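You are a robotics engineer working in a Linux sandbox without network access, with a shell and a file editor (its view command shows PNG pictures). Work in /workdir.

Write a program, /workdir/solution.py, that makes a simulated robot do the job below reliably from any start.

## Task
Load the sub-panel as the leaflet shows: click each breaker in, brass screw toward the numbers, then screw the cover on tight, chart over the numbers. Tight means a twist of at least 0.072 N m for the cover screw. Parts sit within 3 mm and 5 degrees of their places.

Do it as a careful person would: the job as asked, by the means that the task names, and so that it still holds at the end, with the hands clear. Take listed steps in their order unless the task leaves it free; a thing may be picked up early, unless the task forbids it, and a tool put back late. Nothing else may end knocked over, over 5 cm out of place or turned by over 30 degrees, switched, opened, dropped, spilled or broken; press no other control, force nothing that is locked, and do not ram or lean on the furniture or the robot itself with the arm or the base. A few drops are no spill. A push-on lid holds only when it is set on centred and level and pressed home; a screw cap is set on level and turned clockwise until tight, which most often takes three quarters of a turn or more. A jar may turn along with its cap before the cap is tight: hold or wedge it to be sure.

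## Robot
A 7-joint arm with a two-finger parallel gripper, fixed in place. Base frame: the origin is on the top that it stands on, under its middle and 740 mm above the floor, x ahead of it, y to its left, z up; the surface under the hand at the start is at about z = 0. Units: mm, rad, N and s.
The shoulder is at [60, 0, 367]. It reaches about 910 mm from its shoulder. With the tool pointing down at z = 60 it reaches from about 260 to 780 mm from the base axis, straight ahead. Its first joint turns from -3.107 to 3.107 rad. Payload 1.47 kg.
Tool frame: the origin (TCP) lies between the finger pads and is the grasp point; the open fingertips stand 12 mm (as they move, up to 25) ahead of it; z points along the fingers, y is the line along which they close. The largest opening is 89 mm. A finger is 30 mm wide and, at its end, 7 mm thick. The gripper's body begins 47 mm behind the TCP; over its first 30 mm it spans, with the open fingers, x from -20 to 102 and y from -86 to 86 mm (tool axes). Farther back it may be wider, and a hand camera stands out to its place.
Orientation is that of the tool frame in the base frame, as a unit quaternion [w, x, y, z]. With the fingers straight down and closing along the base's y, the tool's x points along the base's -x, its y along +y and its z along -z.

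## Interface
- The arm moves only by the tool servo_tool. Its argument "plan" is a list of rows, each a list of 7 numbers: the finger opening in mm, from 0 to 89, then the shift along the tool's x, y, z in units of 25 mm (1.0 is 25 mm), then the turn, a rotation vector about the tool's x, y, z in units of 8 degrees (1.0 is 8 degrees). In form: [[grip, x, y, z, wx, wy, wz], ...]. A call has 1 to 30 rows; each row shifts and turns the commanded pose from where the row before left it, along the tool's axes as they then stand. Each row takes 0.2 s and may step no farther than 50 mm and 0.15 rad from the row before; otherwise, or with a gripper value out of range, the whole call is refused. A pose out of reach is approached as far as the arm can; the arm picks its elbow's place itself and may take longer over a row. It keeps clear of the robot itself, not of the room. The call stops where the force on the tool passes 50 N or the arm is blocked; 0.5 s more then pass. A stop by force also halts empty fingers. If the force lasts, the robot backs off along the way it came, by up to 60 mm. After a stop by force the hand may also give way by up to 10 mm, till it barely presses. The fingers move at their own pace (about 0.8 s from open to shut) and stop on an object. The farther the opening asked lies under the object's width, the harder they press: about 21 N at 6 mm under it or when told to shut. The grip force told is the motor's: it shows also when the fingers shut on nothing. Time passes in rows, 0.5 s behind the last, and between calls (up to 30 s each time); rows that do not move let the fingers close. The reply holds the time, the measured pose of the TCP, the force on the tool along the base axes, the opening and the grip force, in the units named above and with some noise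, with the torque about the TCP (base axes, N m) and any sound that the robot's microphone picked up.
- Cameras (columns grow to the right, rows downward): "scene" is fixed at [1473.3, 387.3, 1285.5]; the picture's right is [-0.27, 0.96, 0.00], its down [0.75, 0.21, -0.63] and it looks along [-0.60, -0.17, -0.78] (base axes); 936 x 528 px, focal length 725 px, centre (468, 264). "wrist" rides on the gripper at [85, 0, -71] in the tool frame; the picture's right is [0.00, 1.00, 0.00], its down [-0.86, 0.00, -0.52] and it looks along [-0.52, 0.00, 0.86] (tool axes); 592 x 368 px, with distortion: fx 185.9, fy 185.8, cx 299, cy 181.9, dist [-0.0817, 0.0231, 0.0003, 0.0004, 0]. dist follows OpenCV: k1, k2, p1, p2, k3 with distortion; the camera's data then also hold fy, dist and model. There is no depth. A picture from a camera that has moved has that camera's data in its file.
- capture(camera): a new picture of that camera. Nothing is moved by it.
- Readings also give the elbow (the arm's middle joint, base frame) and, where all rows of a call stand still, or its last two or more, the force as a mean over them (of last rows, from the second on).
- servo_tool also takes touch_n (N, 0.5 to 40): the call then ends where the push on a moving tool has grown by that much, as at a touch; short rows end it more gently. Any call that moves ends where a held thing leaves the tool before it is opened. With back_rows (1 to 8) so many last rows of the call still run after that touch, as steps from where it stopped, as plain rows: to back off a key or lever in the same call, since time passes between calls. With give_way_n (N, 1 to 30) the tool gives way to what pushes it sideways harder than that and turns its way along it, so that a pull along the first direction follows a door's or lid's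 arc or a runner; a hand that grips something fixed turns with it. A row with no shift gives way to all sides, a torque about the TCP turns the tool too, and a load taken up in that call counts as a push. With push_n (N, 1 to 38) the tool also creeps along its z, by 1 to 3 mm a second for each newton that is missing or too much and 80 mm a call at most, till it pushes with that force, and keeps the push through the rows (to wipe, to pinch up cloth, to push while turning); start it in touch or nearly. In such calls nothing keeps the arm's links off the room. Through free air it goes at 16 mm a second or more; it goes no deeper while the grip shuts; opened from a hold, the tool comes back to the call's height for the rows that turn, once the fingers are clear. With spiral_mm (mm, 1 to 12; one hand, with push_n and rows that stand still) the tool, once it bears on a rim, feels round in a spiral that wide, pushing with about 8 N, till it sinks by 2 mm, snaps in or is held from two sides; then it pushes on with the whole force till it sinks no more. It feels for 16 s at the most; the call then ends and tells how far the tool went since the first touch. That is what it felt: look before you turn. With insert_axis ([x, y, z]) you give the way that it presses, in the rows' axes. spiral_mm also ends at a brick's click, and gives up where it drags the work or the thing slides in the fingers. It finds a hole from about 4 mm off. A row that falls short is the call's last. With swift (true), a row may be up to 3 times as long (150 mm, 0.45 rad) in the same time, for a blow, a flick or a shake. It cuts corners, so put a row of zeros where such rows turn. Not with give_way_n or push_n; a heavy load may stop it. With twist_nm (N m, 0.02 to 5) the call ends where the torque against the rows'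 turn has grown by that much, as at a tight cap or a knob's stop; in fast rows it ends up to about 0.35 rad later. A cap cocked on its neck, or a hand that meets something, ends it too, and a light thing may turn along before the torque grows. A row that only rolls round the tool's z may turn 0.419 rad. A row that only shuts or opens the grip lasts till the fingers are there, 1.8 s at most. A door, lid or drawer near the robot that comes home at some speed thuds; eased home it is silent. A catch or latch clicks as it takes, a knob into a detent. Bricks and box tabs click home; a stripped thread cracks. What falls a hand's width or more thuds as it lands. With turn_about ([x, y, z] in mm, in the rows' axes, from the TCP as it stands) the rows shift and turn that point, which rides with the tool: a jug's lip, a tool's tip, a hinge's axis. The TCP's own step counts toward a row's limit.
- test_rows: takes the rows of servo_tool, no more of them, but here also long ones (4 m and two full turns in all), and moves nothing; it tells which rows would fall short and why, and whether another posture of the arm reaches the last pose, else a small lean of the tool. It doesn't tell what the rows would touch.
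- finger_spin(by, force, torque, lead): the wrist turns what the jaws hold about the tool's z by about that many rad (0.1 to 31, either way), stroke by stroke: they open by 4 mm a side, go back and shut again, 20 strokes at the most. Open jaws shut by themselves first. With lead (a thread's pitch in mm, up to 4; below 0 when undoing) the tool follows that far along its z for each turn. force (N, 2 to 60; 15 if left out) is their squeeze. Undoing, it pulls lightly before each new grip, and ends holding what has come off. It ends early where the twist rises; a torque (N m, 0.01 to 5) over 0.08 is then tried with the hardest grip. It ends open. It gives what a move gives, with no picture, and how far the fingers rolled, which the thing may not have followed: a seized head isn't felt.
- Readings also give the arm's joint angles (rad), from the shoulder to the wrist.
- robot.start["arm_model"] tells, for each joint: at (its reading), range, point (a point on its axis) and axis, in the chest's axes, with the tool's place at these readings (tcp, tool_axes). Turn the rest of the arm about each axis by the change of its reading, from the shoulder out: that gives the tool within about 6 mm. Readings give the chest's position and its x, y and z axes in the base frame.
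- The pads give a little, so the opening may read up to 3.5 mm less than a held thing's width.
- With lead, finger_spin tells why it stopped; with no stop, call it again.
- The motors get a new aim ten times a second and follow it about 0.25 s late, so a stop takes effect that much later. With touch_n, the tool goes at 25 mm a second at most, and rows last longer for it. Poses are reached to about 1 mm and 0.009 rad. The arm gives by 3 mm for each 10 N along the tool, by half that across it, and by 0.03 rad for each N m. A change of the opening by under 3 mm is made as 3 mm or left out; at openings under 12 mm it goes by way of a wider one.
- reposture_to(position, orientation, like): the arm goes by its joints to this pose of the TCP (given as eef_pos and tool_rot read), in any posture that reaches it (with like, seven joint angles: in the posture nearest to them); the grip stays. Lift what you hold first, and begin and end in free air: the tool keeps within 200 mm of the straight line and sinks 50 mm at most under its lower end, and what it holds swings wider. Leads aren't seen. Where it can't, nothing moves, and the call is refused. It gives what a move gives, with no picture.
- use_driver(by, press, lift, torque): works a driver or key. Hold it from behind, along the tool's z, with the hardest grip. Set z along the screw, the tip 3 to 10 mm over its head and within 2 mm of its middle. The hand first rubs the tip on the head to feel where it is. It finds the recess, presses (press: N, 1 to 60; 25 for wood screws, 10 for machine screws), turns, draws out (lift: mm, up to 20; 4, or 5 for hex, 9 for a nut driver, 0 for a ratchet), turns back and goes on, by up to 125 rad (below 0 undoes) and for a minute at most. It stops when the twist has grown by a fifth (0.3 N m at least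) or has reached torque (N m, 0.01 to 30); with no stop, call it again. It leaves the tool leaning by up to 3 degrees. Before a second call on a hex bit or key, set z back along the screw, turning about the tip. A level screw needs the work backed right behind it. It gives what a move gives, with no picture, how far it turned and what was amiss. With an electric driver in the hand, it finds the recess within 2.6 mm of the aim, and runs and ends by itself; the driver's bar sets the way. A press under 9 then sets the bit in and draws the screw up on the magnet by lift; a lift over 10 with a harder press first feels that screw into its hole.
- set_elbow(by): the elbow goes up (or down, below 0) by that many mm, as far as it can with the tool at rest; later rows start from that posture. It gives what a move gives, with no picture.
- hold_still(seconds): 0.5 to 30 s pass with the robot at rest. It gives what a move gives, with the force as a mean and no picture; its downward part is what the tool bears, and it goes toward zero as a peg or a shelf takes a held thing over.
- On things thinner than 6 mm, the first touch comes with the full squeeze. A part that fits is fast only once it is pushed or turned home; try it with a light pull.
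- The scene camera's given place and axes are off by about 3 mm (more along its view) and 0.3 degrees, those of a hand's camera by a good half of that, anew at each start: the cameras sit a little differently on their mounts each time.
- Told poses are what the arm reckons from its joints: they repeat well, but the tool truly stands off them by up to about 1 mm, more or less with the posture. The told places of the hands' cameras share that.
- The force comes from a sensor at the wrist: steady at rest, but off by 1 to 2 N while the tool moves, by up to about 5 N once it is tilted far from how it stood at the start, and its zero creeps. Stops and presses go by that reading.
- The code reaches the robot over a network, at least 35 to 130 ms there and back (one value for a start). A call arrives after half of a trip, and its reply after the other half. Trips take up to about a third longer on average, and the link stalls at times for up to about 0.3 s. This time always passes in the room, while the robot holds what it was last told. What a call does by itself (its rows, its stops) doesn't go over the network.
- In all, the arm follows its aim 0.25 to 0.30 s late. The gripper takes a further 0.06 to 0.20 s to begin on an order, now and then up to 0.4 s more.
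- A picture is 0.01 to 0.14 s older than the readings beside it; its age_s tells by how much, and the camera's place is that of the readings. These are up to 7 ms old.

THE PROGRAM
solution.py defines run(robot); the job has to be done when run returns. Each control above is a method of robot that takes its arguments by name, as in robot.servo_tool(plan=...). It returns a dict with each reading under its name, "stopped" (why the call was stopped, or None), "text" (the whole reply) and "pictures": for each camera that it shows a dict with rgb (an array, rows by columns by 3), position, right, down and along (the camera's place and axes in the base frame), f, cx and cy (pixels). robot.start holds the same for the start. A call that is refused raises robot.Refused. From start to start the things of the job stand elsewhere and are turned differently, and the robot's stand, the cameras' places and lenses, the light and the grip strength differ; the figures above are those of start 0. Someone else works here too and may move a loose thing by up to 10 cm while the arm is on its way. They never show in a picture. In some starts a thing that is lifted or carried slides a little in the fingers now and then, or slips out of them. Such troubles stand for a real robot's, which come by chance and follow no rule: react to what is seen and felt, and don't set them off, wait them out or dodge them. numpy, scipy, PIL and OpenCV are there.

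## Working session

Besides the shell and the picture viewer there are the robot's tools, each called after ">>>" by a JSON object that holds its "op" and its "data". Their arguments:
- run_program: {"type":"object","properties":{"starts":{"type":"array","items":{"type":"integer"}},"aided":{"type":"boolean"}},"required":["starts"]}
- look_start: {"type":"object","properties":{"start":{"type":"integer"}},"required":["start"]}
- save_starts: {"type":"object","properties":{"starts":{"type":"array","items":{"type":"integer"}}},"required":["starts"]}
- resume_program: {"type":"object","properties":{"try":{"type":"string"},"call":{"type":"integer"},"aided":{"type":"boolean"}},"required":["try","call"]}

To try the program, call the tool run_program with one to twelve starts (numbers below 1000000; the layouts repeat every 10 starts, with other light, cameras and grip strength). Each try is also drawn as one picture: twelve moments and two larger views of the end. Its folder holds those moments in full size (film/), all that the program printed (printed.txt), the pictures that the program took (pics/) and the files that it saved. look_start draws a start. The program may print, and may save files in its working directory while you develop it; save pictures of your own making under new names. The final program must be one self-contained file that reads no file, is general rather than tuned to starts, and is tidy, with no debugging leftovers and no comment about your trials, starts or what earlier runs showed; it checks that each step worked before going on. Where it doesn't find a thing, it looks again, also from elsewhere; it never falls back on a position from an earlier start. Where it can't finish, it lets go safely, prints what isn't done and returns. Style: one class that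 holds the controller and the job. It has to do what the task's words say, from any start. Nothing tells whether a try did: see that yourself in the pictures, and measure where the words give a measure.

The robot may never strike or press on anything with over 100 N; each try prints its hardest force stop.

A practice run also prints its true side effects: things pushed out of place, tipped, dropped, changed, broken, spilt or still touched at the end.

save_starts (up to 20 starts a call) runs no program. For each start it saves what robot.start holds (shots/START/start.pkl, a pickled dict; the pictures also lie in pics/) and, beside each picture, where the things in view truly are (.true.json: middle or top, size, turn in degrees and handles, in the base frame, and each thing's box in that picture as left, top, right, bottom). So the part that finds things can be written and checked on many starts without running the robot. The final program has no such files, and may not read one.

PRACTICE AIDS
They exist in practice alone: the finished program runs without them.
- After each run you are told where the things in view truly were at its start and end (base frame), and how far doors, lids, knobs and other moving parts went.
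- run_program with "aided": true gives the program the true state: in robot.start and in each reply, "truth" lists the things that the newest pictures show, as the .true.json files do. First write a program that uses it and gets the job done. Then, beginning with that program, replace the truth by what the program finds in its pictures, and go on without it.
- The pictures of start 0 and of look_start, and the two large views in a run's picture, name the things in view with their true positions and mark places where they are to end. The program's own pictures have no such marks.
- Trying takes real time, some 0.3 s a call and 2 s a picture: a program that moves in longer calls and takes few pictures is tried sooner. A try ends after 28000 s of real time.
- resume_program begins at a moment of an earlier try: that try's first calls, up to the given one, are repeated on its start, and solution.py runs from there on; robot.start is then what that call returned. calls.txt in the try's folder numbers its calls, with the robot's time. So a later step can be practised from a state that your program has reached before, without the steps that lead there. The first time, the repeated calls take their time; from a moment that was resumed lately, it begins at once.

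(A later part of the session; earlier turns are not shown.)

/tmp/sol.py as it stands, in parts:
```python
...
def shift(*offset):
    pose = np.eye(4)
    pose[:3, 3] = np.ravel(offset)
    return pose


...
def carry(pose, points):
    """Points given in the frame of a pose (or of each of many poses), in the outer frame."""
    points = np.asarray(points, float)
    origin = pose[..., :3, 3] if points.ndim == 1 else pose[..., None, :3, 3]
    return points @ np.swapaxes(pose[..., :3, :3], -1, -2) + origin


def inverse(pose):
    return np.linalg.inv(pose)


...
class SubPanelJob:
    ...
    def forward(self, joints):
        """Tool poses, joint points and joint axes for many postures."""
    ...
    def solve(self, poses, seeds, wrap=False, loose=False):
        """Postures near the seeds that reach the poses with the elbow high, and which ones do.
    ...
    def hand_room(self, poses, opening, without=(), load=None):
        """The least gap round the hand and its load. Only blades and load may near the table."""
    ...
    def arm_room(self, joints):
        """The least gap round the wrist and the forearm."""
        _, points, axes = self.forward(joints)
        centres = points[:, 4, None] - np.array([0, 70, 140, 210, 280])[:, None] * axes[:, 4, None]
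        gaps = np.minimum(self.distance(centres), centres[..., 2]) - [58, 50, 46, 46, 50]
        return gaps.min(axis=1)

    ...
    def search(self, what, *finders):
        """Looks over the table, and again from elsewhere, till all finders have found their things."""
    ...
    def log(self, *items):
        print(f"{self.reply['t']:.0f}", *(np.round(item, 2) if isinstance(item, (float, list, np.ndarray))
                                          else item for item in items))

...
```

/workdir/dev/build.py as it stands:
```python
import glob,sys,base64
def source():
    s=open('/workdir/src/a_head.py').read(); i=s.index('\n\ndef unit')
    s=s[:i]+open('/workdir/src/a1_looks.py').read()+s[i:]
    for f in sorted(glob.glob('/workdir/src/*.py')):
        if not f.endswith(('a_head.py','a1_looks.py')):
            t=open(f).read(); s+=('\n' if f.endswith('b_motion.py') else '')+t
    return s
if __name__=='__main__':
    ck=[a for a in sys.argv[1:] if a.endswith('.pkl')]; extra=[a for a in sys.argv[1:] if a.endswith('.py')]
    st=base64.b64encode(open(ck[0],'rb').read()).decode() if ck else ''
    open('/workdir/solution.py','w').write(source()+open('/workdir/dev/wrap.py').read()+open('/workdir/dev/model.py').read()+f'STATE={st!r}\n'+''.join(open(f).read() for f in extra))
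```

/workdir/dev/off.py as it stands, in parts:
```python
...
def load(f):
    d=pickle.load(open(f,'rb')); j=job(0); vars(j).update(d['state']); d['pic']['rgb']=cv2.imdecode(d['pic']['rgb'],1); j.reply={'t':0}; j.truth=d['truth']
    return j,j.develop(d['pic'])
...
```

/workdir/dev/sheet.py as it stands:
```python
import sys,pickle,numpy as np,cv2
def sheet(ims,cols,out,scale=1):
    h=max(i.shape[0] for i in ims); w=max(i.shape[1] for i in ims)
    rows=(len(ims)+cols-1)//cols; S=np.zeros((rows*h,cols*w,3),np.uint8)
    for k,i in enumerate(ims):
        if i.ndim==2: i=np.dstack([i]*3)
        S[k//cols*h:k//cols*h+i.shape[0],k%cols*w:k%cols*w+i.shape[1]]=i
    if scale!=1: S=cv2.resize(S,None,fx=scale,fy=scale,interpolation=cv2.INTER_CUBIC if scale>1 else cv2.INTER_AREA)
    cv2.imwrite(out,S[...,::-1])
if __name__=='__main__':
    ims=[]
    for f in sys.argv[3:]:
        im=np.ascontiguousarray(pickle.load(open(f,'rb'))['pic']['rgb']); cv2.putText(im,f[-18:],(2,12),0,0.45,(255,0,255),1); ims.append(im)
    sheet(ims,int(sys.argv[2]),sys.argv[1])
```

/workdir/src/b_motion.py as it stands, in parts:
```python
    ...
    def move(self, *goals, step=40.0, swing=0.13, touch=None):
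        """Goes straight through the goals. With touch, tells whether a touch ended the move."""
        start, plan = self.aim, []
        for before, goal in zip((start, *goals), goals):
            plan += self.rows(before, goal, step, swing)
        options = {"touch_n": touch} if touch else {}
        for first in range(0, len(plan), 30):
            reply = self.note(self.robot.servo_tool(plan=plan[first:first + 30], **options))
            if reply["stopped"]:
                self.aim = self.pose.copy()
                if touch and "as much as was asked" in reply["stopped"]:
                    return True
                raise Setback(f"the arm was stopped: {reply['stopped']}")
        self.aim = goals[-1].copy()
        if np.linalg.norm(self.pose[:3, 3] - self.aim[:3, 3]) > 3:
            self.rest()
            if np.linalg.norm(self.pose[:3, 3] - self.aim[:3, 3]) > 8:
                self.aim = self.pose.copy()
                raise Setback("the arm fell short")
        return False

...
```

View /workdir/v/a.png

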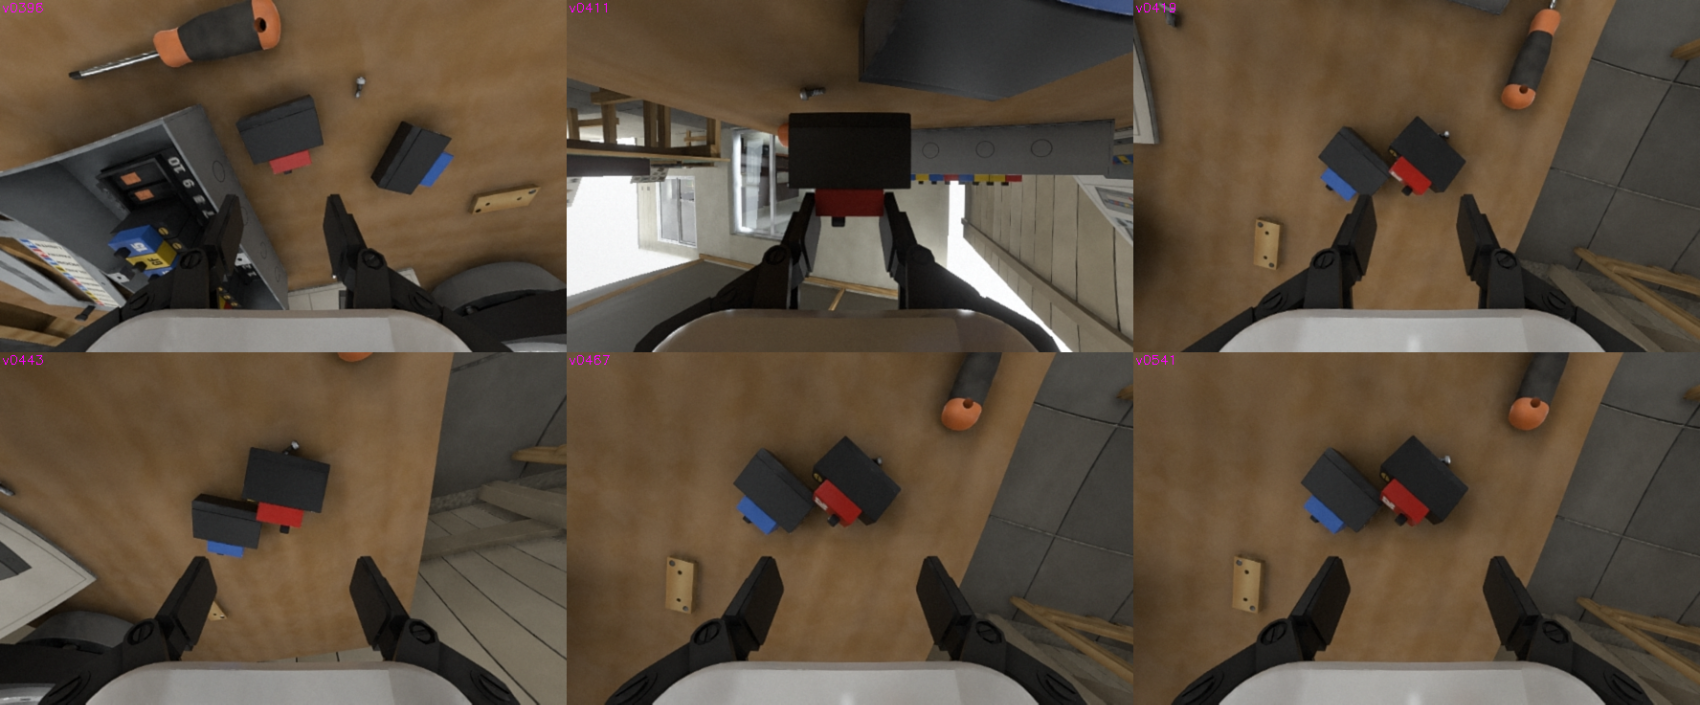

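```bash
cd /workdir/dev; R=../runs/031_start55; awk '$1>=380 && $1<=440' $R/log.txt | cut -c1-200;  awk '$1>=396 && $1<=408' $R/trace.txt | sed "s/torque=[^]]*]//; s/servo_tool//; s/'plan': //; s/ t=[0-9.]*//" | cut -c1-250; grep -h -B3 "SETBACK the fingers met" ../runs/031*/log.txt | cut -c1-150;  grep -h -B2 "SETBACK the cover is not" ../runs/031_start5[29]/log.txt | cut -c1-150; grep -h SETBACK ../runs/031*/log.txt | cut -d' ' -f4- | cut -c1-100 | sort | uniq -c | sort -rn
```

```text
381 t593 CHECKPOINT 381 stage 8
385 t598 inspect blue lying 0.92 0.27 [-0.29 -0.48  0.  ]
385 t598 set upright 55.0 75 [ 366.07 -158.42]
391 t612 carry True 30.0 46 0.0 0.03 59.74
395 t618 no hop 42 45 46 [ 0.03  0.   -0.02 -0.    0.    0.02  0.01]
398 t621 held 0.93 [ 0.07 -0.39  0.26] [ 0.41 -0.57  0.06]
404 t633 SETBACK the arm was stopped: stopped in row 1: the arm was blocked (forearm on something outside); the commanded pose is now the measured one
429 t663 again 0.95 [1.03 0.54 0.  ]
429 t663 again 0.91 [-0.13  0.16 -0.12]
429 t663 breakers 3 of 3
432 t676 inspect red lying 0.98 0.04 [-0.3  -0.69  0.  ]
432 t676 inspect blue upright 0.97 2.0 [-0.33 -0.66  0.  ]
396  {(3, [-1.4, -2.7, -3.7], 0.0)} eef_pos=[358.2, -145.5, 54.4] ft_force=[0.4, -0.2, -0.9]  opening=75.1
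397 hold_still {'seconds': 0.5} eef_pos=[358.1, -145.7, 54.4] ft_force=[0.4, -0.3, -1.1]  opening=75.1
398 capture {'camera': 'wrist'}
399  {(1, [0.0, -0.6, 0.3], 0.0)} eef_pos=[359.3, -145.8, 54.3] ft_force=[0.4, -0.2, -0.8]  opening=75.1
400  {(2, [-12.2, -0.1, 8.7], 0.0), 'touch_n': 4} eef_pos=[359.2, -145.4, 39.9] ft_force=[0.5, -0.3, -0.6]  opening=75.1
401  {(11, [-12.2, -0.1, 8.7], 0.0), 'touch_n': 2.5} eef_pos=[359.8, -145.6, 30.8] ft_force=[0.5, -0.1, 0.8]  opening=75.1 stopped=stopped in row 9: the force on the tool changed by as much as was asked; the commanded pose now lies on the row's line,
402  {(1, [0.0, 0.0, 0.0], 86.0)} eef_pos=[359.8, -145.6, 30.8] ft_force=[0.2, -0.3, 0.4]  opening=85.7
403  {(4, [0.0, 0.0, -45.0], 86.0)} eef_pos=[340.9, -113.5, 57.1] ft_force=[0.4, -0.4, 0.3]  opening=85.7
404  {(4, [105.9, 0.6, -75.4], 86.0)} eef_pos=[341.3, -112.0, 72.4] ft_force=[0.6, -0.2, 0.1]  opening=85.7 stopped=stopped in row 1: the arm was blocked (forearm on something outside); the commanded pose is now the measured one
405 hold_still {'seconds': 0.5} eef_pos=[341.3, -112.1, 72.4] ft_force=[0.6, -0.3, 0.1]  opening=85.7
406  {(3, [0.0, -0.0, -45.0], 86.0)} eef_pos=[322.7, -80.3, 98.7] ft_force=[0.4, -0.4, 0.0]  opening=85.7
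407  {(1, [0.0, 0.0, 0.0], 89.0)} eef_pos=[322.8, -80.2, 98.5] ft_force=[0.5, -0.4, 0.1]  opening=88.3
408  {(1, [32.5, -0.6, -23.3], 89.0)} eef_pos=[322.7, -80.4, 139.0] ft_force=[0.2, -0.4, 1.1]  opening=88.3
510 t812 cover 0.98 [-1.68  0.89  0.46] [791.88 365.77  18.17] [-0.   -0.04]
510 t812 lift [ 6.1  65.    6.57] [-0.5   0.   -0.87]
515 t823 met [ -0.02  -0.26 -11.09]
515 t823 SETBACK the fingers met something
--
545 t864 cover 0.97 [ 0.25  0.05 -0.16] [791.63 365.84  18.01] [-0.04 -0.1 ]
545 t864 lift [29.17 65.    5.09] [-0.34  0.   -0.94]
554 t878 met [ -0.54   0.64 -10.69]
554 t878 SETBACK the fingers met something
--
351 t573 inspect red lying 0.94 0.37 [0.05 0.05 0.  ]
351 t573 set upright 55.0 75 [360.67 -36.73]
355 t582 met [  0.21  -0.32 -17.12]
355 t582 SETBACK the fingers met something
--
469 t784 inspect blue lying 0.91 0.39 [-2.16 -0.33  0.  ]
469 t784 set upright 60.0 42 [ 339.34 -184.26]
476 t798 met [ 0.55 -0.34 -2.09]
476 t798 SETBACK the fingers met something
493 t752 slid None [-0.8  0.1 -1.2] [-0.01  0.02 -0.1 ]
501 t763 cover 0.06 [11.15  4.65 -1.85] [ 813.91 -105.46   15.77] [-2.17 -8.19]
501 t763 SETBACK the cover is not where it was
--
645 t1066 slid None [-0.5 -1.6  1.8] [0.05 0.13 0.02]
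653 t1079 cover 0.07 [ 1.33  0.36 -9.27] [732.96 348.9    9.11] [ 5.44 -2.4 ]
653 t1079 SETBACK the cover is not where it was
      8 the cover does not lie true
      8 the arm was stopped: stopped in row 3: the arm was blocked (hand on something outside); the commande
      6 the cover is not where it was
      6 a breaker is not where it was
      5 the driver is not where it was
      4 the fingers met something
      4 the driver did not find the screw's recess
      4 the arm was stopped: the held thing left the tool; the commanded pose is now the measured one
      4 the arm was stopped: the force on the tool passed its limit at 50 N (the readings are from after the
      4 the arm was stopped: stopped in row 1: the held thing left the tool; the commanded pose is now the m
      3 no place to lay the screw down
      2 the arm was stopped: the arm was blocked; the commanded pose is now the measured one
      2 the arm was stopped: stopped in row 6: the held thing left the tool; the commanded pose is now the m
      2 the arm was stopped: stopped in row 2: the arm was blocked (hand on something outside); the commande
      2 no screw is in sight
      2 no pose for this is within reach
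      1 the breaker has slipped out
      1 the arm was stopped: stopped in row 8: the held thing left the tool; the commanded pose is now the m
      1 the arm was stopped: stopped in row 3: the held thing left the tool; the commanded pose is now the m
      1 the arm was stopped: stopped in row 2: the held thing left the tool; the commanded pose is now the m
      1 the arm was stopped: stopped in row 1: the arm was blocked (forearm on something outside); the comma
      1 the arm was stopped: stopped in row 11: the held thing left the tool; the commanded pose is now the 
      1 something lies in the way
      1 no free way there
```

```bash
cd /workdir/dev; cat > /tmp/a.py <<'E'
import glob,re
for d in sorted(glob.glob('/workdir/runs/0[23][0-9]_start*')):
    try: L=open(d+'/log.txt').read().split('\n')
    except: continue
    n=0; out=[]; st='?'
    for l in L:
        if ' carry ' in l: n+=1
        m=re.search(r'stage (\d+)',l)
        if m: st=m[1]
        if 'left the tool' in l or 'slipped' in l: out.append(f"c{n}/s{st}/{l.split()[1]}")
    if n>10: print(d[-11:],n,' '.join(out))
E
python3 /tmp/a.py; cat > /tmp/a.py <<'E'
from off import *
j,v=load('/workdir/runs/031_start55/v0398.pkl'); j.walls=[]; j.held=None
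p=j.pose.copy(); p[:3,3]=[340.9,-113.5,57.1]
ps=np.array([shift(Z*r)@p for r in (0,15,40,80,130)]); q,ok=j.solve(ps,np.tile(j.joints,(5,1))); print(j.joints,q,j.arm_room(q),j.hand_room(ps,86))
_,pts,ax=j.forward(q); print(carry(inverse(j.leaflet.pose),pts[1,2:6]), pts[1])
E
./py /tmp/a.py; grep -i "^40[34]" ../runs/031_start55/calls.txt
```

```text
023_start31 18 c6/s?/t306 c12/s?/t541 c18/s?/t796
023_start35 23 c1/s?/t122
023_start38 21 c11/s?/t419
023_start39 24 
024_start41 20 
024_start42 19 
024_start43 19 
024_start44 23 c6/s?/t267 c6/s?/t269 c22/s?/t876
024_start46 21 c1/s?/t77 c14/s?/t578
024_start47 17 
031_start50 40 c2/s1/t107 c18/s8/t645 c22/s9/t804
031_start51 28 c6/s3/t274 c16/s8/t694 c22/s10/t932 c25/s10/t1040
031_start52 24 
031_start53 29 c5/s3/t251 c16/s8/t644
031_start54 30 c7/s4/t292 c7/s4/t342 c22/s9/t918
031_start55 30 
031_start56 23 
031_start57 20 
031_start58 17 c8/s5/t349 c8/s5/t351
031_start59 32 c26/s11/t1138
[ 0.41  1.04 -0.1   2.73  1.01 -1.12  0.71] [[ 0.48  1.03  0.01  2.75  1.16 -1.12  0.72]
 [ 0.49  0.97  0.01  2.79  1.17 -1.11  0.69]
 [ 0.5   0.85  0.01  2.84  1.21 -1.08  0.64]
 [ 0.53  0.66  0.    2.91  1.3  -1.02  0.5 ]
 [ 0.56  0.39  0.    2.95  1.47 -0.97  0.23]] [-9.72 -4.28  4.77 15.16 32.49] [32.15 39.07 56.87 71.49 71.49]
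[[-129.65  468.56  254.64]
 [-100.5   428.07  238.23]
 [-230.89  161.62   50.29]
 [-230.89  161.62   50.29]] [[ 60.1    0.1  366.9 ]
 [ 60.1    0.1  366.9 ]
 [272.95 113.98 533.1 ]
 [299.06 128.26 489.83]
 [180.59  66.31 165.11]
 [180.59  66.31 165.11]
 [279.33  -6.95 157.52]]
403 629.3 s servo_tool
404 633.2 s servo_tool
```

```bash
cd /workdir; wc -l src/*.py; cat src/a_head.py src/a3_class.py src/b_motion.py
```

```text
    60 src/a1_looks.py
   176 src/a2_image.py
    43 src/a3_class.py
   140 src/a_head.py
   313 src/b_motion.py
   167 src/c_sight.py
   252 src/d_find.py
   108 src/e_handle.py
   201 src/f_breakers.py
   128 src/g_cover.py
   139 src/h_screws.py
   169 src/i_driver.py
    71 src/z_run.py
  1967 total
"""Loads the sub-panel: clicks the breakers in, lays the cover on and screws it tight.

Lengths are in mm and angles in rad. A pose is a 4 x 4 matrix in the base frame; a box is a row
(x0, x1, y0, y1, z0, z1) in the frame of the thing that it belongs to.
"""
from itertools import product
from types import SimpleNamespace

import cv2
import numpy as np
from scipy.ndimage import gaussian_filter1d
from scipy.spatial.transform import Rotation

X, Y, Z = np.eye(3)
DEG = np.pi / 180

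# The robot: its first joint's axis, the camera in the tool frame, and its own stand.
BASE = np.array([60.0, 0, 0])
SHOULDER, WRIST, REACH = np.array([60.0, 0, 367]), np.array([0, 0, -199.0]), 727.0
EYE, GAZE = np.array([85.0, 0, -71]), np.array([-0.34, 0, 0.94])
SENSOR = np.array([0, 0, -140.0])
STAND = [(-137, 140, -132, 218, 68, 102), (-100, 100, -100, 100, 0, 68),
         (5, 118, -58, 58, 100, 420), (-150, -60, 120, 210, 100, 1200)]

RUN_UP = 45.0
TIGHT = 0.16  # N m; the job asks for 0.072 at least.

# Table frame: x along it, away from the robot. Walls stand behind the robot and the leaflet.
TABLE = (-620, 620, -370, 370, 0, 0)
WALLS = [(-1000, -845, -2000, 2000, 0, 2000), (-1000, 2000, 470, 600, 0, 2000)]

# Panel frame: x from slot 1 to slot 10, the numbers on the -y side, z up from the table.
ORDER = "red yellow yellow blue red blue yellow blue red blue".split()
SLOTS = (np.arange(10) - 4.5) * 25.46
FLOOR, RIM, LUG = 17.0, 66.0, 93.3
PANEL = [(-165, 165, -105, -103, 0, RIM), (-165, 165, 103, 105, 0, RIM),
         (-165, -163, -105, 105, 0, RIM), (163, 165, -105, 105, 0, RIM),
         (-11, 11, -105, -82, 50, RIM), (-11, 11, 82, 105, 50, RIM),
         (-165, 165, -105, 105, 0, 2), (-133, 133, -62, 70, 0, 15),
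         (-133, 133, -43, -39, 0, 24), (-133, 133, 39, 43, 0, 24)]

# Breaker frame: as the panel's when seated, from the middle of its foot. Body, head, toggle.
BREAKER = [(-12, 12, -37.5, 37.5, 0, 46), (-12.3, 12.3, -21, 21, 46, 63), (-4.5, 4.5, 2.5, 11.5, 63, 73)]

# Cover frame: as the panel's when screwed on, from the middle of its upper face.
KNOB = 149.0
COVER = [(-168, 168, -108, -22, -2, 0), (-168, 168, 22, 108, -2, 0), (-168, -127.5, -23, 23, -2, 0),
         (127.5, 168, -23, 23, -2, 0), (-160, -138, -11, 11, 0, 24), (138, 160, -11, 11, 0, 24)]

# Leaflet frame: x along the board's lower edge, y up the leaning board, z out of its face.
LEAFLET = [(-212, 212, 0, 306, -60, 0), (-212, 212, 30, 235, -115, -60), (-212, 212, 60, 165, -170, -115)]

# Screw frame: x toward the tip, from the middle of the head.
SCREW = [(-2, 2, -4.5, 4.5, -4.5, 4.5), (2, 16, -2.5, 2.5, -2.5, 2.5)]

# Driver frame: x toward the tip, from the middle of the handle.
TIP = 159.0
DRIVER = [(-46, 61, -17, 17, -16, 16), (61, TIP, -3, 3, -3, 3)]


def unit(vector):
    return np.asarray(vector, float) / np.linalg.norm(vector, axis=-1, keepdims=True)


def shift(*offset):
    pose = np.eye(4)
    pose[:3, 3] = np.ravel(offset)
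    return pose


def turn(rotation_vector):
    pose = np.eye(4)
    pose[:3, :3] = Rotation.from_rotvec(rotation_vector).as_matrix()
    return pose


def flat(position, heading):
    """A pose with z up and x toward the heading."""
    return shift(position) @ turn(Z * heading)


def downward(position, heading, lean=0.0):
    """A tool pose: camera toward the heading, fingers down and leaning toward that side."""
    return flat(position, heading) @ turn(X * np.pi) @ turn(Y * lean)


def carry(pose, points):
    """Points given in the frame of a pose (or of each of many poses), in the outer frame."""
    points = np.asarray(points, float)
    origin = pose[..., :3, 3] if points.ndim == 1 else pose[..., None, :3, 3]
    return points @ np.swapaxes(pose[..., :3, :3], -1, -2) + origin


def inverse(pose):
    return np.linalg.inv(pose)


def bearing(vector):
    return np.arctan2(np.asarray(vector)[..., 1], np.asarray(vector)[..., 0])


def angle_between(first, second):
    return Rotation.from_matrix(first[:3, :3].T @ second[:3, :3]).magnitude()


def fingertip(opening):
    """How far the fingertips stand ahead of the TCP."""
    return float(np.interp(opening, [0, 8, 20, 30, 45, 60, 75, 89],
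                           [24.2, 25, 25.3, 24.9, 23.8, 21.3, 17.2, 12.2]))


def finger_balls(opening):
    """Balls (x, y, z, radius) that fill the finger on the tool's +y side; the blade comes first."""
    y, z = opening / 2, fingertip(opening)
    blade = [(side * (15 - radius), y + radius, z - back, radius)
             for back, radius in ((3.5, 3.5), (13, 4.4), (24, 5.7), (35, 7)) for side in (-1, 0, 1)]
    links = [(x, y + out, z - back, 9) for out, back in ((11, 46), (25, 61)) for x in (-6, 6)]
    return np.array(blade + links + [(0, 45 + 0.33 * opening, -48 - 0.25 * opening, 12)])


def hand_balls(opening):
    """Balls that fill the whole hand; the first 18 are the ends of the two blades."""
    left = finger_balls(opening)
    right = left * [1, -1, 1, 1]
    body = [(0, -30, -67, 21), (0, 0, -67, 21), (0, 30, -67, 21), (0, -15, -105, 37),
            (0, 15, -105, 37), (0, 0, -140, 44), (92, 0, -82, 19), (68, 0, -106, 9),
            (48, 0, -126, 9), (-42, 0, -106, 19), (-42, 0, -124, 19), (0, 0, -180, 46),
            (0, 0, -215, 46), (0, 0, -247, 50)]
    return np.vstack([left[:9], right[:9], left[9:], right[9:], body])


def box_balls(boxes, radius, pose=np.eye(4)):
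    """Balls that roughly fill the boxes of a thing in that pose."""
    balls = []
    for box in np.reshape(boxes, (-1, 3, 2)):
        inset = min(radius, *(box[:, 1] - box[:, 0]) / 2)
        steps = [np.linspace(low + inset, high - inset, int(np.ceil((high - low) / (2 * radius))))
                 for low, high in box]
        balls += [(*carry(pose, point), inset) for point in product(*steps)]
    return np.array(balls)


class Setback(Exception):
    """A step did not work."""


class Unreachable(Setback):
    """The arm has no way to a pose."""


class SubPanelJob:
    """The controller and the job."""

    def __init__(self, robot):
        self.robot = robot
        start = robot.start
        model = start["arm_model"]
        chest = shift(start["chest position"])
        chest[:3, :3] = np.transpose(start["chest axes"])
        tool = shift(model["tcp"])
        tool[:3, :3] = Rotation.from_matrix(np.transpose(model["tool_axes"])).as_matrix()
        self.home = SimpleNamespace(
            joints=np.array(model["at"]), points=carry(chest, model["point"]),
            axes=unit(np.array(model["axis"]) @ chest[:3, :3].T), tool=chest @ tool)
        self.limits = np.array(model["range"]) + [0.1, -0.1]
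        self.limits[1, 0] = -0.4
        self.clicked = 0
        self.note(start)
        self.aim = self.pose.copy()
        self.grip = float(start["opening"])
        self.held = None
        self.load = np.zeros((0, 4))
        self.mount = np.eye(4)
        self.whites = []
        self.panel = self.cover = self.leaflet = self.driver = self.table = None
        self.breakers = []
        self.walls = []
        self.filled = 0
        self.specks = []
        self.driver_places = []
        self.tries = 0
        self.shunned = []
        self.random = np.random.default_rng(0)
    # ------------------------------------------------------------------ kinematics and clearance

    def forward(self, joints):
        """Tool poses, joint points and joint axes for many postures."""
        count = len(joints)
        rotation, offset = np.tile(np.eye(3), (count, 1, 1)), np.zeros((count, 3))
        points, axes = np.zeros((count, 7, 3)), np.zeros((count, 7, 3))
        change = (joints - self.home.joints)[:, :, None, None]
        for i, (point, axis) in enumerate(zip(self.home.points, self.home.axes)):
            points[:, i], axes[:, i] = rotation @ point + offset, rotation @ axis
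            cross = np.cross(np.eye(3), axis)
            rotation = rotation @ (np.eye(3) + np.sin(change[:, i]) * cross
                                   + (1 - np.cos(change[:, i])) * (cross @ cross))
            offset = points[:, i] - rotation @ point
        moved = np.tile(np.eye(4), (count, 1, 1))
        moved[:, :3, :3], moved[:, :3, 3] = rotation, offset
        return moved @ self.home.tool, points, axes

    def solve(self, poses, seeds, wrap=False, loose=False):
        """Postures near the seeds that reach the poses with the elbow high, and which ones do.

        With loose, the tool may lean a little where the wrist would else have to whirl.
        """
        weights = np.repeat([1 / 300, 0.15 if loose else 1], 3)
        joints = np.array(seeds, float)
        miss = np.ones(len(joints))
        todo = np.arange(len(joints))
        for _ in range(45):
            tool, points, axes = self.forward(joints[todo])
            slant = poses[todo, :3, :3] @ np.swapaxes(tool[:, :3, :3], 1, 2)
            error = weights * np.hstack([poses[todo, :3, 3] - tool[:, :3, 3],
                                         Rotation.from_matrix(slant).as_rotvec()])
            miss[todo] = np.linalg.norm(error, axis=1)
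            effect = weights * np.concatenate([np.cross(axes, tool[:, None, :3, 3] - points), axes], 2)
            pull = (effect @ error[..., None])[..., 0] - 1e-3 * loose * (joints - seeds)[todo]
            pull[:, 2] -= 2e-4 * joints[todo, 2]
            pinned = ((joints[todo] <= self.limits[:, 0]) & (pull < 0)
                      | (joints[todo] >= self.limits[:, 1]) & (pull > 0))
            damping = (2e-4 + 1e-3 * loose + 0.02 * miss[todo, None] ** 2 + 1e3 * pinned) + 2e-4 * np.eye(7)[2]
            normal = effect @ np.swapaxes(effect, 1, 2) + damping[..., None] * np.eye(7)
            step = np.linalg.solve(normal, pull[..., None])[..., 0]
            size = np.abs(step).max(axis=1)
            moved = joints[todo] + step * np.minimum(1, 0.5 / (size + 1e-9))[:, None]
            if wrap:
                moved[:, 6] = (moved[:, 6] + np.pi) % (2 * np.pi) - np.pi
            joints[todo] = np.clip(moved, *self.limits.T)
            todo = todo[size > 2e-3]
            if not len(todo):
                break
        return joints, miss < (0.03 if loose else 3e-3)

    def strain(self, joints):
        """How awkward postures are: elbow aside, wrist flipped or straight, a joint near its stop."""
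        room = np.minimum(joints - self.limits[:, 0], self.limits[:, 1] - joints)
        straight = np.exp(-(joints[:, 5] / 0.3) ** 2) * (0.4 + np.abs(joints[:, 4]))
        return (1.5 * np.abs(joints[:, 2]) + 0.5 * np.clip(np.abs(joints[:, 4]) - 1.6, 0, None)
                + straight + 3 * np.clip(0.25 - room, 0, None).sum(axis=1))

    def postures(self, poses, near=None):
        """The best posture for each pose and its cost, which is infinite where there is none."""
        poses = np.reshape(poses, (-1, 4, 4))
        weight = 0.15 if near is None and not self.held else 0.4
        near = self.joints if near is None else near
        wrists = [(0, 1.0), (1.5, 1.1), (-1.5, 1.1), (0, -0.6), (2.8, 0.6), (-2.8, 0.6)]
        goals = np.repeat(poses, len(wrists), axis=0)
        seeds = np.tile([(0, 0.5, 0, 1.9, roll, bend, 0) for roll, bend in wrists], (len(poses), 1))
        seeds[:, 0] = bearing(carry(goals, -247 * Z) - BASE)
        left = np.swapaxes(self.forward(seeds)[0], 1, 2)[:, :3, :3] @ goals[:, :3, :3]
        seeds[:, 6] = np.arctan2(left[:, 1, 0] - left[:, 0, 1], left[:, 0, 0] + left[:, 1, 1])
        joints, reached = self.solve(goals, seeds, wrap=True)
        cost = self.strain(joints) + weight * np.abs(joints - near).sum(axis=1)
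        cost[~reached | (self.arm_room(joints) < 5)] = np.inf
        best = np.arange(len(poses)) * len(wrists) + cost.reshape(len(poses), -1).argmin(axis=1)
        return joints[best], cost[best]

    def obstacles(self, without=()):
        """Everything known to stand in the room, as (pose, boxes)."""
        things = [self.panel, self.leaflet, self.cover, self.driver, *self.breakers]
        return [(np.eye(4), [box]) for box in STAND] + [
            (thing.pose, thing.boxes) for thing in things
            if thing and not any(thing is other for other in (self.held, *without))]

    def distance(self, points, without=()):
        """How far the points are from the nearest obstacle, the table aside."""
        least = np.full(points.shape[:-1], np.inf)
        for pose, boxes in self.obstacles(without) + self.walls:
            local = (points - pose[:3, 3]) @ pose[:3, :3]
            for box in np.reshape(boxes, (-1, 3, 2)):
                outside = np.maximum(np.maximum(box[:, 0] - local, local - box[:, 1]), 0)
                least = np.minimum(least, np.einsum("...i,...i", outside, outside))
        return np.sqrt(least)

    def hand_room(self, poses, opening, without=(), load=None):
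        """The least gap round the hand and its load. Only blades and load may near the table."""
        hand = hand_balls(opening)
        balls = hand if load is None else np.vstack([hand, load])
        centres = carry(np.reshape(poses, (-1, 4, 4)), balls[:, :3])
        gaps = self.distance(centres, without) - balls[:, 3]
        above = centres[:, 18:len(hand), 2] - hand[18:, 3]
        return np.minimum(gaps.min(axis=1), above.min(axis=1))

    def arm_room(self, joints):
        """The least gap round the wrist and the forearm."""
        _, points, axes = self.forward(joints)
        centres = points[:, 4, None] - np.array([0, 70, 140, 210, 280])[:, None] * axes[:, 4, None]
        gaps = np.minimum(self.distance(centres), centres[..., 2]) - [58, 50, 46, 46, 50]
        return gaps.min(axis=1)

    # ------------------------------------------------------------------------------------ motion

    def note(self, reply):
        self.reply = reply
        self.pose = shift(reply["eef_pos"])
        self.pose[:3, :3] = Rotation.from_quat(np.roll(reply["tool_rot"], -1)).as_matrix()
        self.joints = np.array(reply["joint angles"], float)
        self.opening = float(reply["opening"])
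        return self.listen(reply)

    def listen(self, reply):
        """Keeps count of the breakers that are fast: one snaps as it takes and pops as it lets go."""
        sounds = str(reply.get("heard"))
        self.clicked += sounds.count("snap") - sounds.count("pop")
        return reply

    def rows(self, start, goal, step, swing):
        """Even rows along the straight way from one pose to another."""
        way = goal[:3, 3] - start[:3, 3]
        spin = Rotation.from_matrix(start[:3, :3].T @ goal[:3, :3]).as_rotvec()
        count = int(np.ceil(max(np.linalg.norm(way) / step, np.linalg.norm(spin) / swing, 1)))
        return [[self.grip, *(way @ (start @ turn(spin * i / count))[:3, :3] / count / 25).tolist(),
                 *(spin / count / (8 * DEG)).tolist()] for i in range(count)]

    def move(self, *goals, step=40.0, swing=0.13, touch=None):
        """Goes straight through the goals. With touch, tells whether a touch ended the move."""
        start, plan = self.aim, []
        for before, goal in zip((start, *goals), goals):
            plan += self.rows(before, goal, step, swing)
        options = {"touch_n": touch} if touch else {}
        for first in range(0, len(plan), 30):
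            reply = self.note(self.robot.servo_tool(plan=plan[first:first + 30], **options))
            if reply["stopped"]:
                self.aim = self.pose.copy()
                if touch and "as much as was asked" in reply["stopped"]:
                    return True
                raise Setback(f"the arm was stopped: {reply['stopped']}")
        self.aim = goals[-1].copy()
        if np.linalg.norm(self.pose[:3, 3] - self.aim[:3, 3]) > 3:
            self.rest()
            if np.linalg.norm(self.pose[:3, 3] - self.aim[:3, 3]) > 8:
                self.aim = self.pose.copy()
                raise Setback("the arm fell short")
        return False

    def settle(self, goal, within=0.45, step=40.0):
        """Moves to the goal and takes out what the readings show to be left, short of pushing aside."""
        free = np.array(self.reply["ft_force"][:2])
        self.move(goal, step=step)
        for _ in range(4):
            there = np.linalg.norm(self.pose[:3, 3] - goal[:3, 3]) < within and angle_between(self.pose, goal) < 0.007
            if there or np.linalg.norm(self.reply["ft_force"][:2] - free) > 1.2:
                break
            self.aim = self.pose.copy()
            self.move(goal)

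    def rest(self, seconds=0.5):
        """Stands still; gives the mean force on the tool."""
        return np.array(self.note(self.robot.hold_still(seconds=seconds))["mean force"])

        self.grip = float(opening)
        self.note(self.robot.servo_tool(plan=[[self.grip, 0, 0, 0, 0, 0, 0]]))

    def press(self, force, axis=Z, rows=4, **options):
        """Pushes along an axis of the tool with that force."""
        reply = self.note(self.robot.servo_tool(
            plan=[[self.grip, 0, 0, 0, 0, 0, 0]] * rows, push_n=float(force),
            insert_axis=unit(axis).tolist(), **options))
        self.aim = self.pose.copy()
        if not reply["stopped"]:
            self.aim = self.pose @ shift(unit(axis) * 0.3 * force)
        return reply

    def plumb(self):
        """The way, in the tool's axes, to push straight down: the arm gives outward under load."""
        return unit(-Z - 0.5 * unit((self.pose[:3, 3] - BASE) * [1, 1, 0])) @ self.pose[:3, :3]

    def sweep(self, start, goal, count=2):
        """Postures along the straight way in joint space."""
        return np.linspace(start, goal, max(int(np.abs(goal - start).max() / 0.05) + 2, count))

    def low_route(self, goal, joints, without):
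        """Postures along a way that keeps the load low and over the table; None if there is none."""
        middle = self.load[:, :3].mean(axis=0)
        start, end = carry(self.pose, middle), carry(goal, middle)
        seeds = self.sweep(self.joints, joints, int(np.linalg.norm(end - start) / 12) + 2)
        shares, rises, ways = np.linspace(0, 1, len(seeds)), np.arange(0, 300, 10.0), []
        for bulge in (0, -50, 50, -110, 110):
            line = start + np.outer(shares, end - start) + np.outer(
                np.sin(np.pi * shares) * bulge, unit(np.cross(Z, end - start + 1e-6 * X)))
            tools = self.forward(seeds)[0]
            tools[:, :3, 3] += line - carry(tools, middle)
            raised = np.array([shift(Z * rise) @ tools for rise in rises])
            balls = np.vstack([hand_balls(self.opening), self.load])
            room = np.minimum(self.hand_room(raised, self.opening, without, self.load).reshape(len(rises), -1),
                              (carry(raised, balls[:, :3])[..., 2] - balls[:, 3]).min(axis=2))
            need = rises[np.logical_and.accumulate(room[::-1] > 13)[::-1].argmax(axis=0)]
            need[room[-1] <= 13] = rises[-1]
            steps = np.abs(np.arange(len(need)) - np.arange(len(need))[:, None])
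            rise = (need - 9 * np.maximum(steps - 1, 0)).max(axis=1)
            tools[:, 2, 3] += rise
            way, reached = self.solve(tools, seeds, loose=True)
            shafts = all(room[rises <= rise[end], end].min() >= min(room[0, end] - 1.5, 2.5) for end in (0, -1))
            if (reached.all() and shafts and np.abs(np.diff(way, axis=0)).max() < 0.3
                    and self.arm_room(way).min() > 5
                    and self.hand_room(self.forward(way)[0], self.opening, without, self.load).min() > 6):
                edge = np.maximum(190 - self.inland(line), 30)
                ways.append((np.mean((line[:, 2] + rise) * edge) * (1 + abs(bulge) / 400), rise[0], way, rise[-1]))
        return min(ways, key=lambda row: row[0])[1:] if ways else None

    def route(self, goal, joints, without):
        """Heights to rise by before and to sink by after a free swing to the goal, and its ends."""
        rises = np.array([0.0, 40, 80, 130, 190, 260, 340])
        ends = []
        for pose, seed in ((self.pose, self.joints), (goal, joints)):
            raised = np.array([shift(Z * rise) @ pose for rise in rises])
            found, reached = self.solve(raised, np.tile(seed, (len(rises), 1)))
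            found[0], reached[0] = seed, True
            room = self.hand_room(raised, self.grip, without, self.load)
            reached &= np.logical_and.accumulate(room >= min(room[0] - 1, 2.5))
            ends.append([end for end, good in zip(zip(rises, found, room), reached) if good])
        for (rise, first, near), (sink, last, far) in sorted(
                product(*ends), key=lambda pair: pair[0][0] + pair[1][0]):
            way = self.sweep(first, last)
            tools = self.forward(way)[0]
            lowest = carry(tools, np.vstack([hand_balls(self.grip), self.load])[:, :3])[..., 2].min()
            if (lowest > 20 and self.hand_room(tools, self.grip, without, self.load).min() > 18
                    and self.arm_room(way).min() > 5):
                return rise, way, sink
        raise Unreachable("no free way there")

    def travel(self, goal, joints=None, without=()):
        """Takes the hand to a pose in free air, over whatever stands in between."""
        if joints is None:
            (joints,), (cost,) = self.postures(goal)
            if not np.isfinite(cost):
                raise Unreachable("a pose is out of reach")
        for _ in range(3):
            low = self.held and self.low_route(goal, joints, without)
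            rise, way, sink = low or self.route(goal, joints, without)
            if rise:
                self.move(shift(Z * rise) @ self.aim, step=15 if self.held else 40)
            if np.abs(self.joints - way[0]).max() < 0.25 or low:
                break
        if self.held: self.log("carry", bool(low), rise, len(way), sink, np.abs(way[:, 5]).min(), self.forward(way)[0][:, 2, 3].max())
        tools = self.forward(way)[0]
        tools[-1] = shift(Z * sink) @ goal
        if low and np.abs(way[:, 5]).min() > 0.3:
            self.move(*tools[(len(tools) - 1) % 2::2])
        else:
            self.hop(way, tools)
        if sink:
            self.move(goal, step=15 if self.held else 40)

    def keeps_to(self, joints, tools):
        """Whether a swing by the joints to that posture takes the hand through these poses."""
        swung = carry(self.forward(self.sweep(self.joints, joints, len(tools)))[0], [0 * Z, EYE]).reshape(-1, 6)
        places = carry(tools, [0 * Z, EYE]).reshape(-1, 6)
        shares = np.linspace(0, len(places) - 1, len(swung))
        places = np.transpose([np.interp(shares, np.arange(len(places)), column) for column in places.T])
        return (np.abs(places - swung).max() < 8
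                and np.abs(places - np.linspace(places[0], places[-1], len(places)))[:, :3].max() < 45)

    def swing_to(self, pose, joints):
        """Goes to a pose by the joints; tells whether the robot agreed to."""
        try:
            reply = self.note(self.robot.reposture_to(
                position=pose[:3, 3].tolist(), like=joints.tolist(),
                orientation=np.roll(Rotation.from_matrix(pose[:3, :3]).as_quat(), 1).tolist()))
        except self.robot.Refused:
            return False
        self.aim = self.pose.copy() if reply["stopped"] else pose
        if reply["stopped"]:
            raise Setback(f"the arm was stopped: {reply['stopped']}")
        return True

    def hop(self, way, tools):
        """Follows the postures by the joints, in as few swings as keep to the tool's way."""
        at = 0
        while at < len(way) - 1:
            end = next((end for end in range(len(way) - 1, at, -1)
                        if self.keeps_to(way[end], tools[at:end + 1])), None)
            if not (end and self.swing_to(tools[end], way[end])):
                self.log("no hop", at, end, len(way), self.joints - way[at])
                end = end or min(at + 4, len(way) - 1)
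                self.move(*tools[at + 1:end + 1])
            at = end

    def jitter(self, count):
        """Costs by chance, so that a step that failed is not tried the same way again."""
        return self.random.random(count) * min(self.tries, 3) * 0.7

    def travel_best(self, poses, costs):
        """Travels to the one of the poses that costs least, its posture counted in."""
        order = np.argsort(costs)[:min(np.isfinite(costs).sum(), 90)]
        if len(order):
            joints, strain = self.postures(poses[order])
            for k in np.argsort(costs[order] + strain)[:min(np.isfinite(strain).sum(), 6)]:
                try:
                    self.travel(poses[order[k]], joints[k])
                    return order[k]
                except Unreachable:
                    pass
        raise Unreachable("no pose for this is within reach")
```

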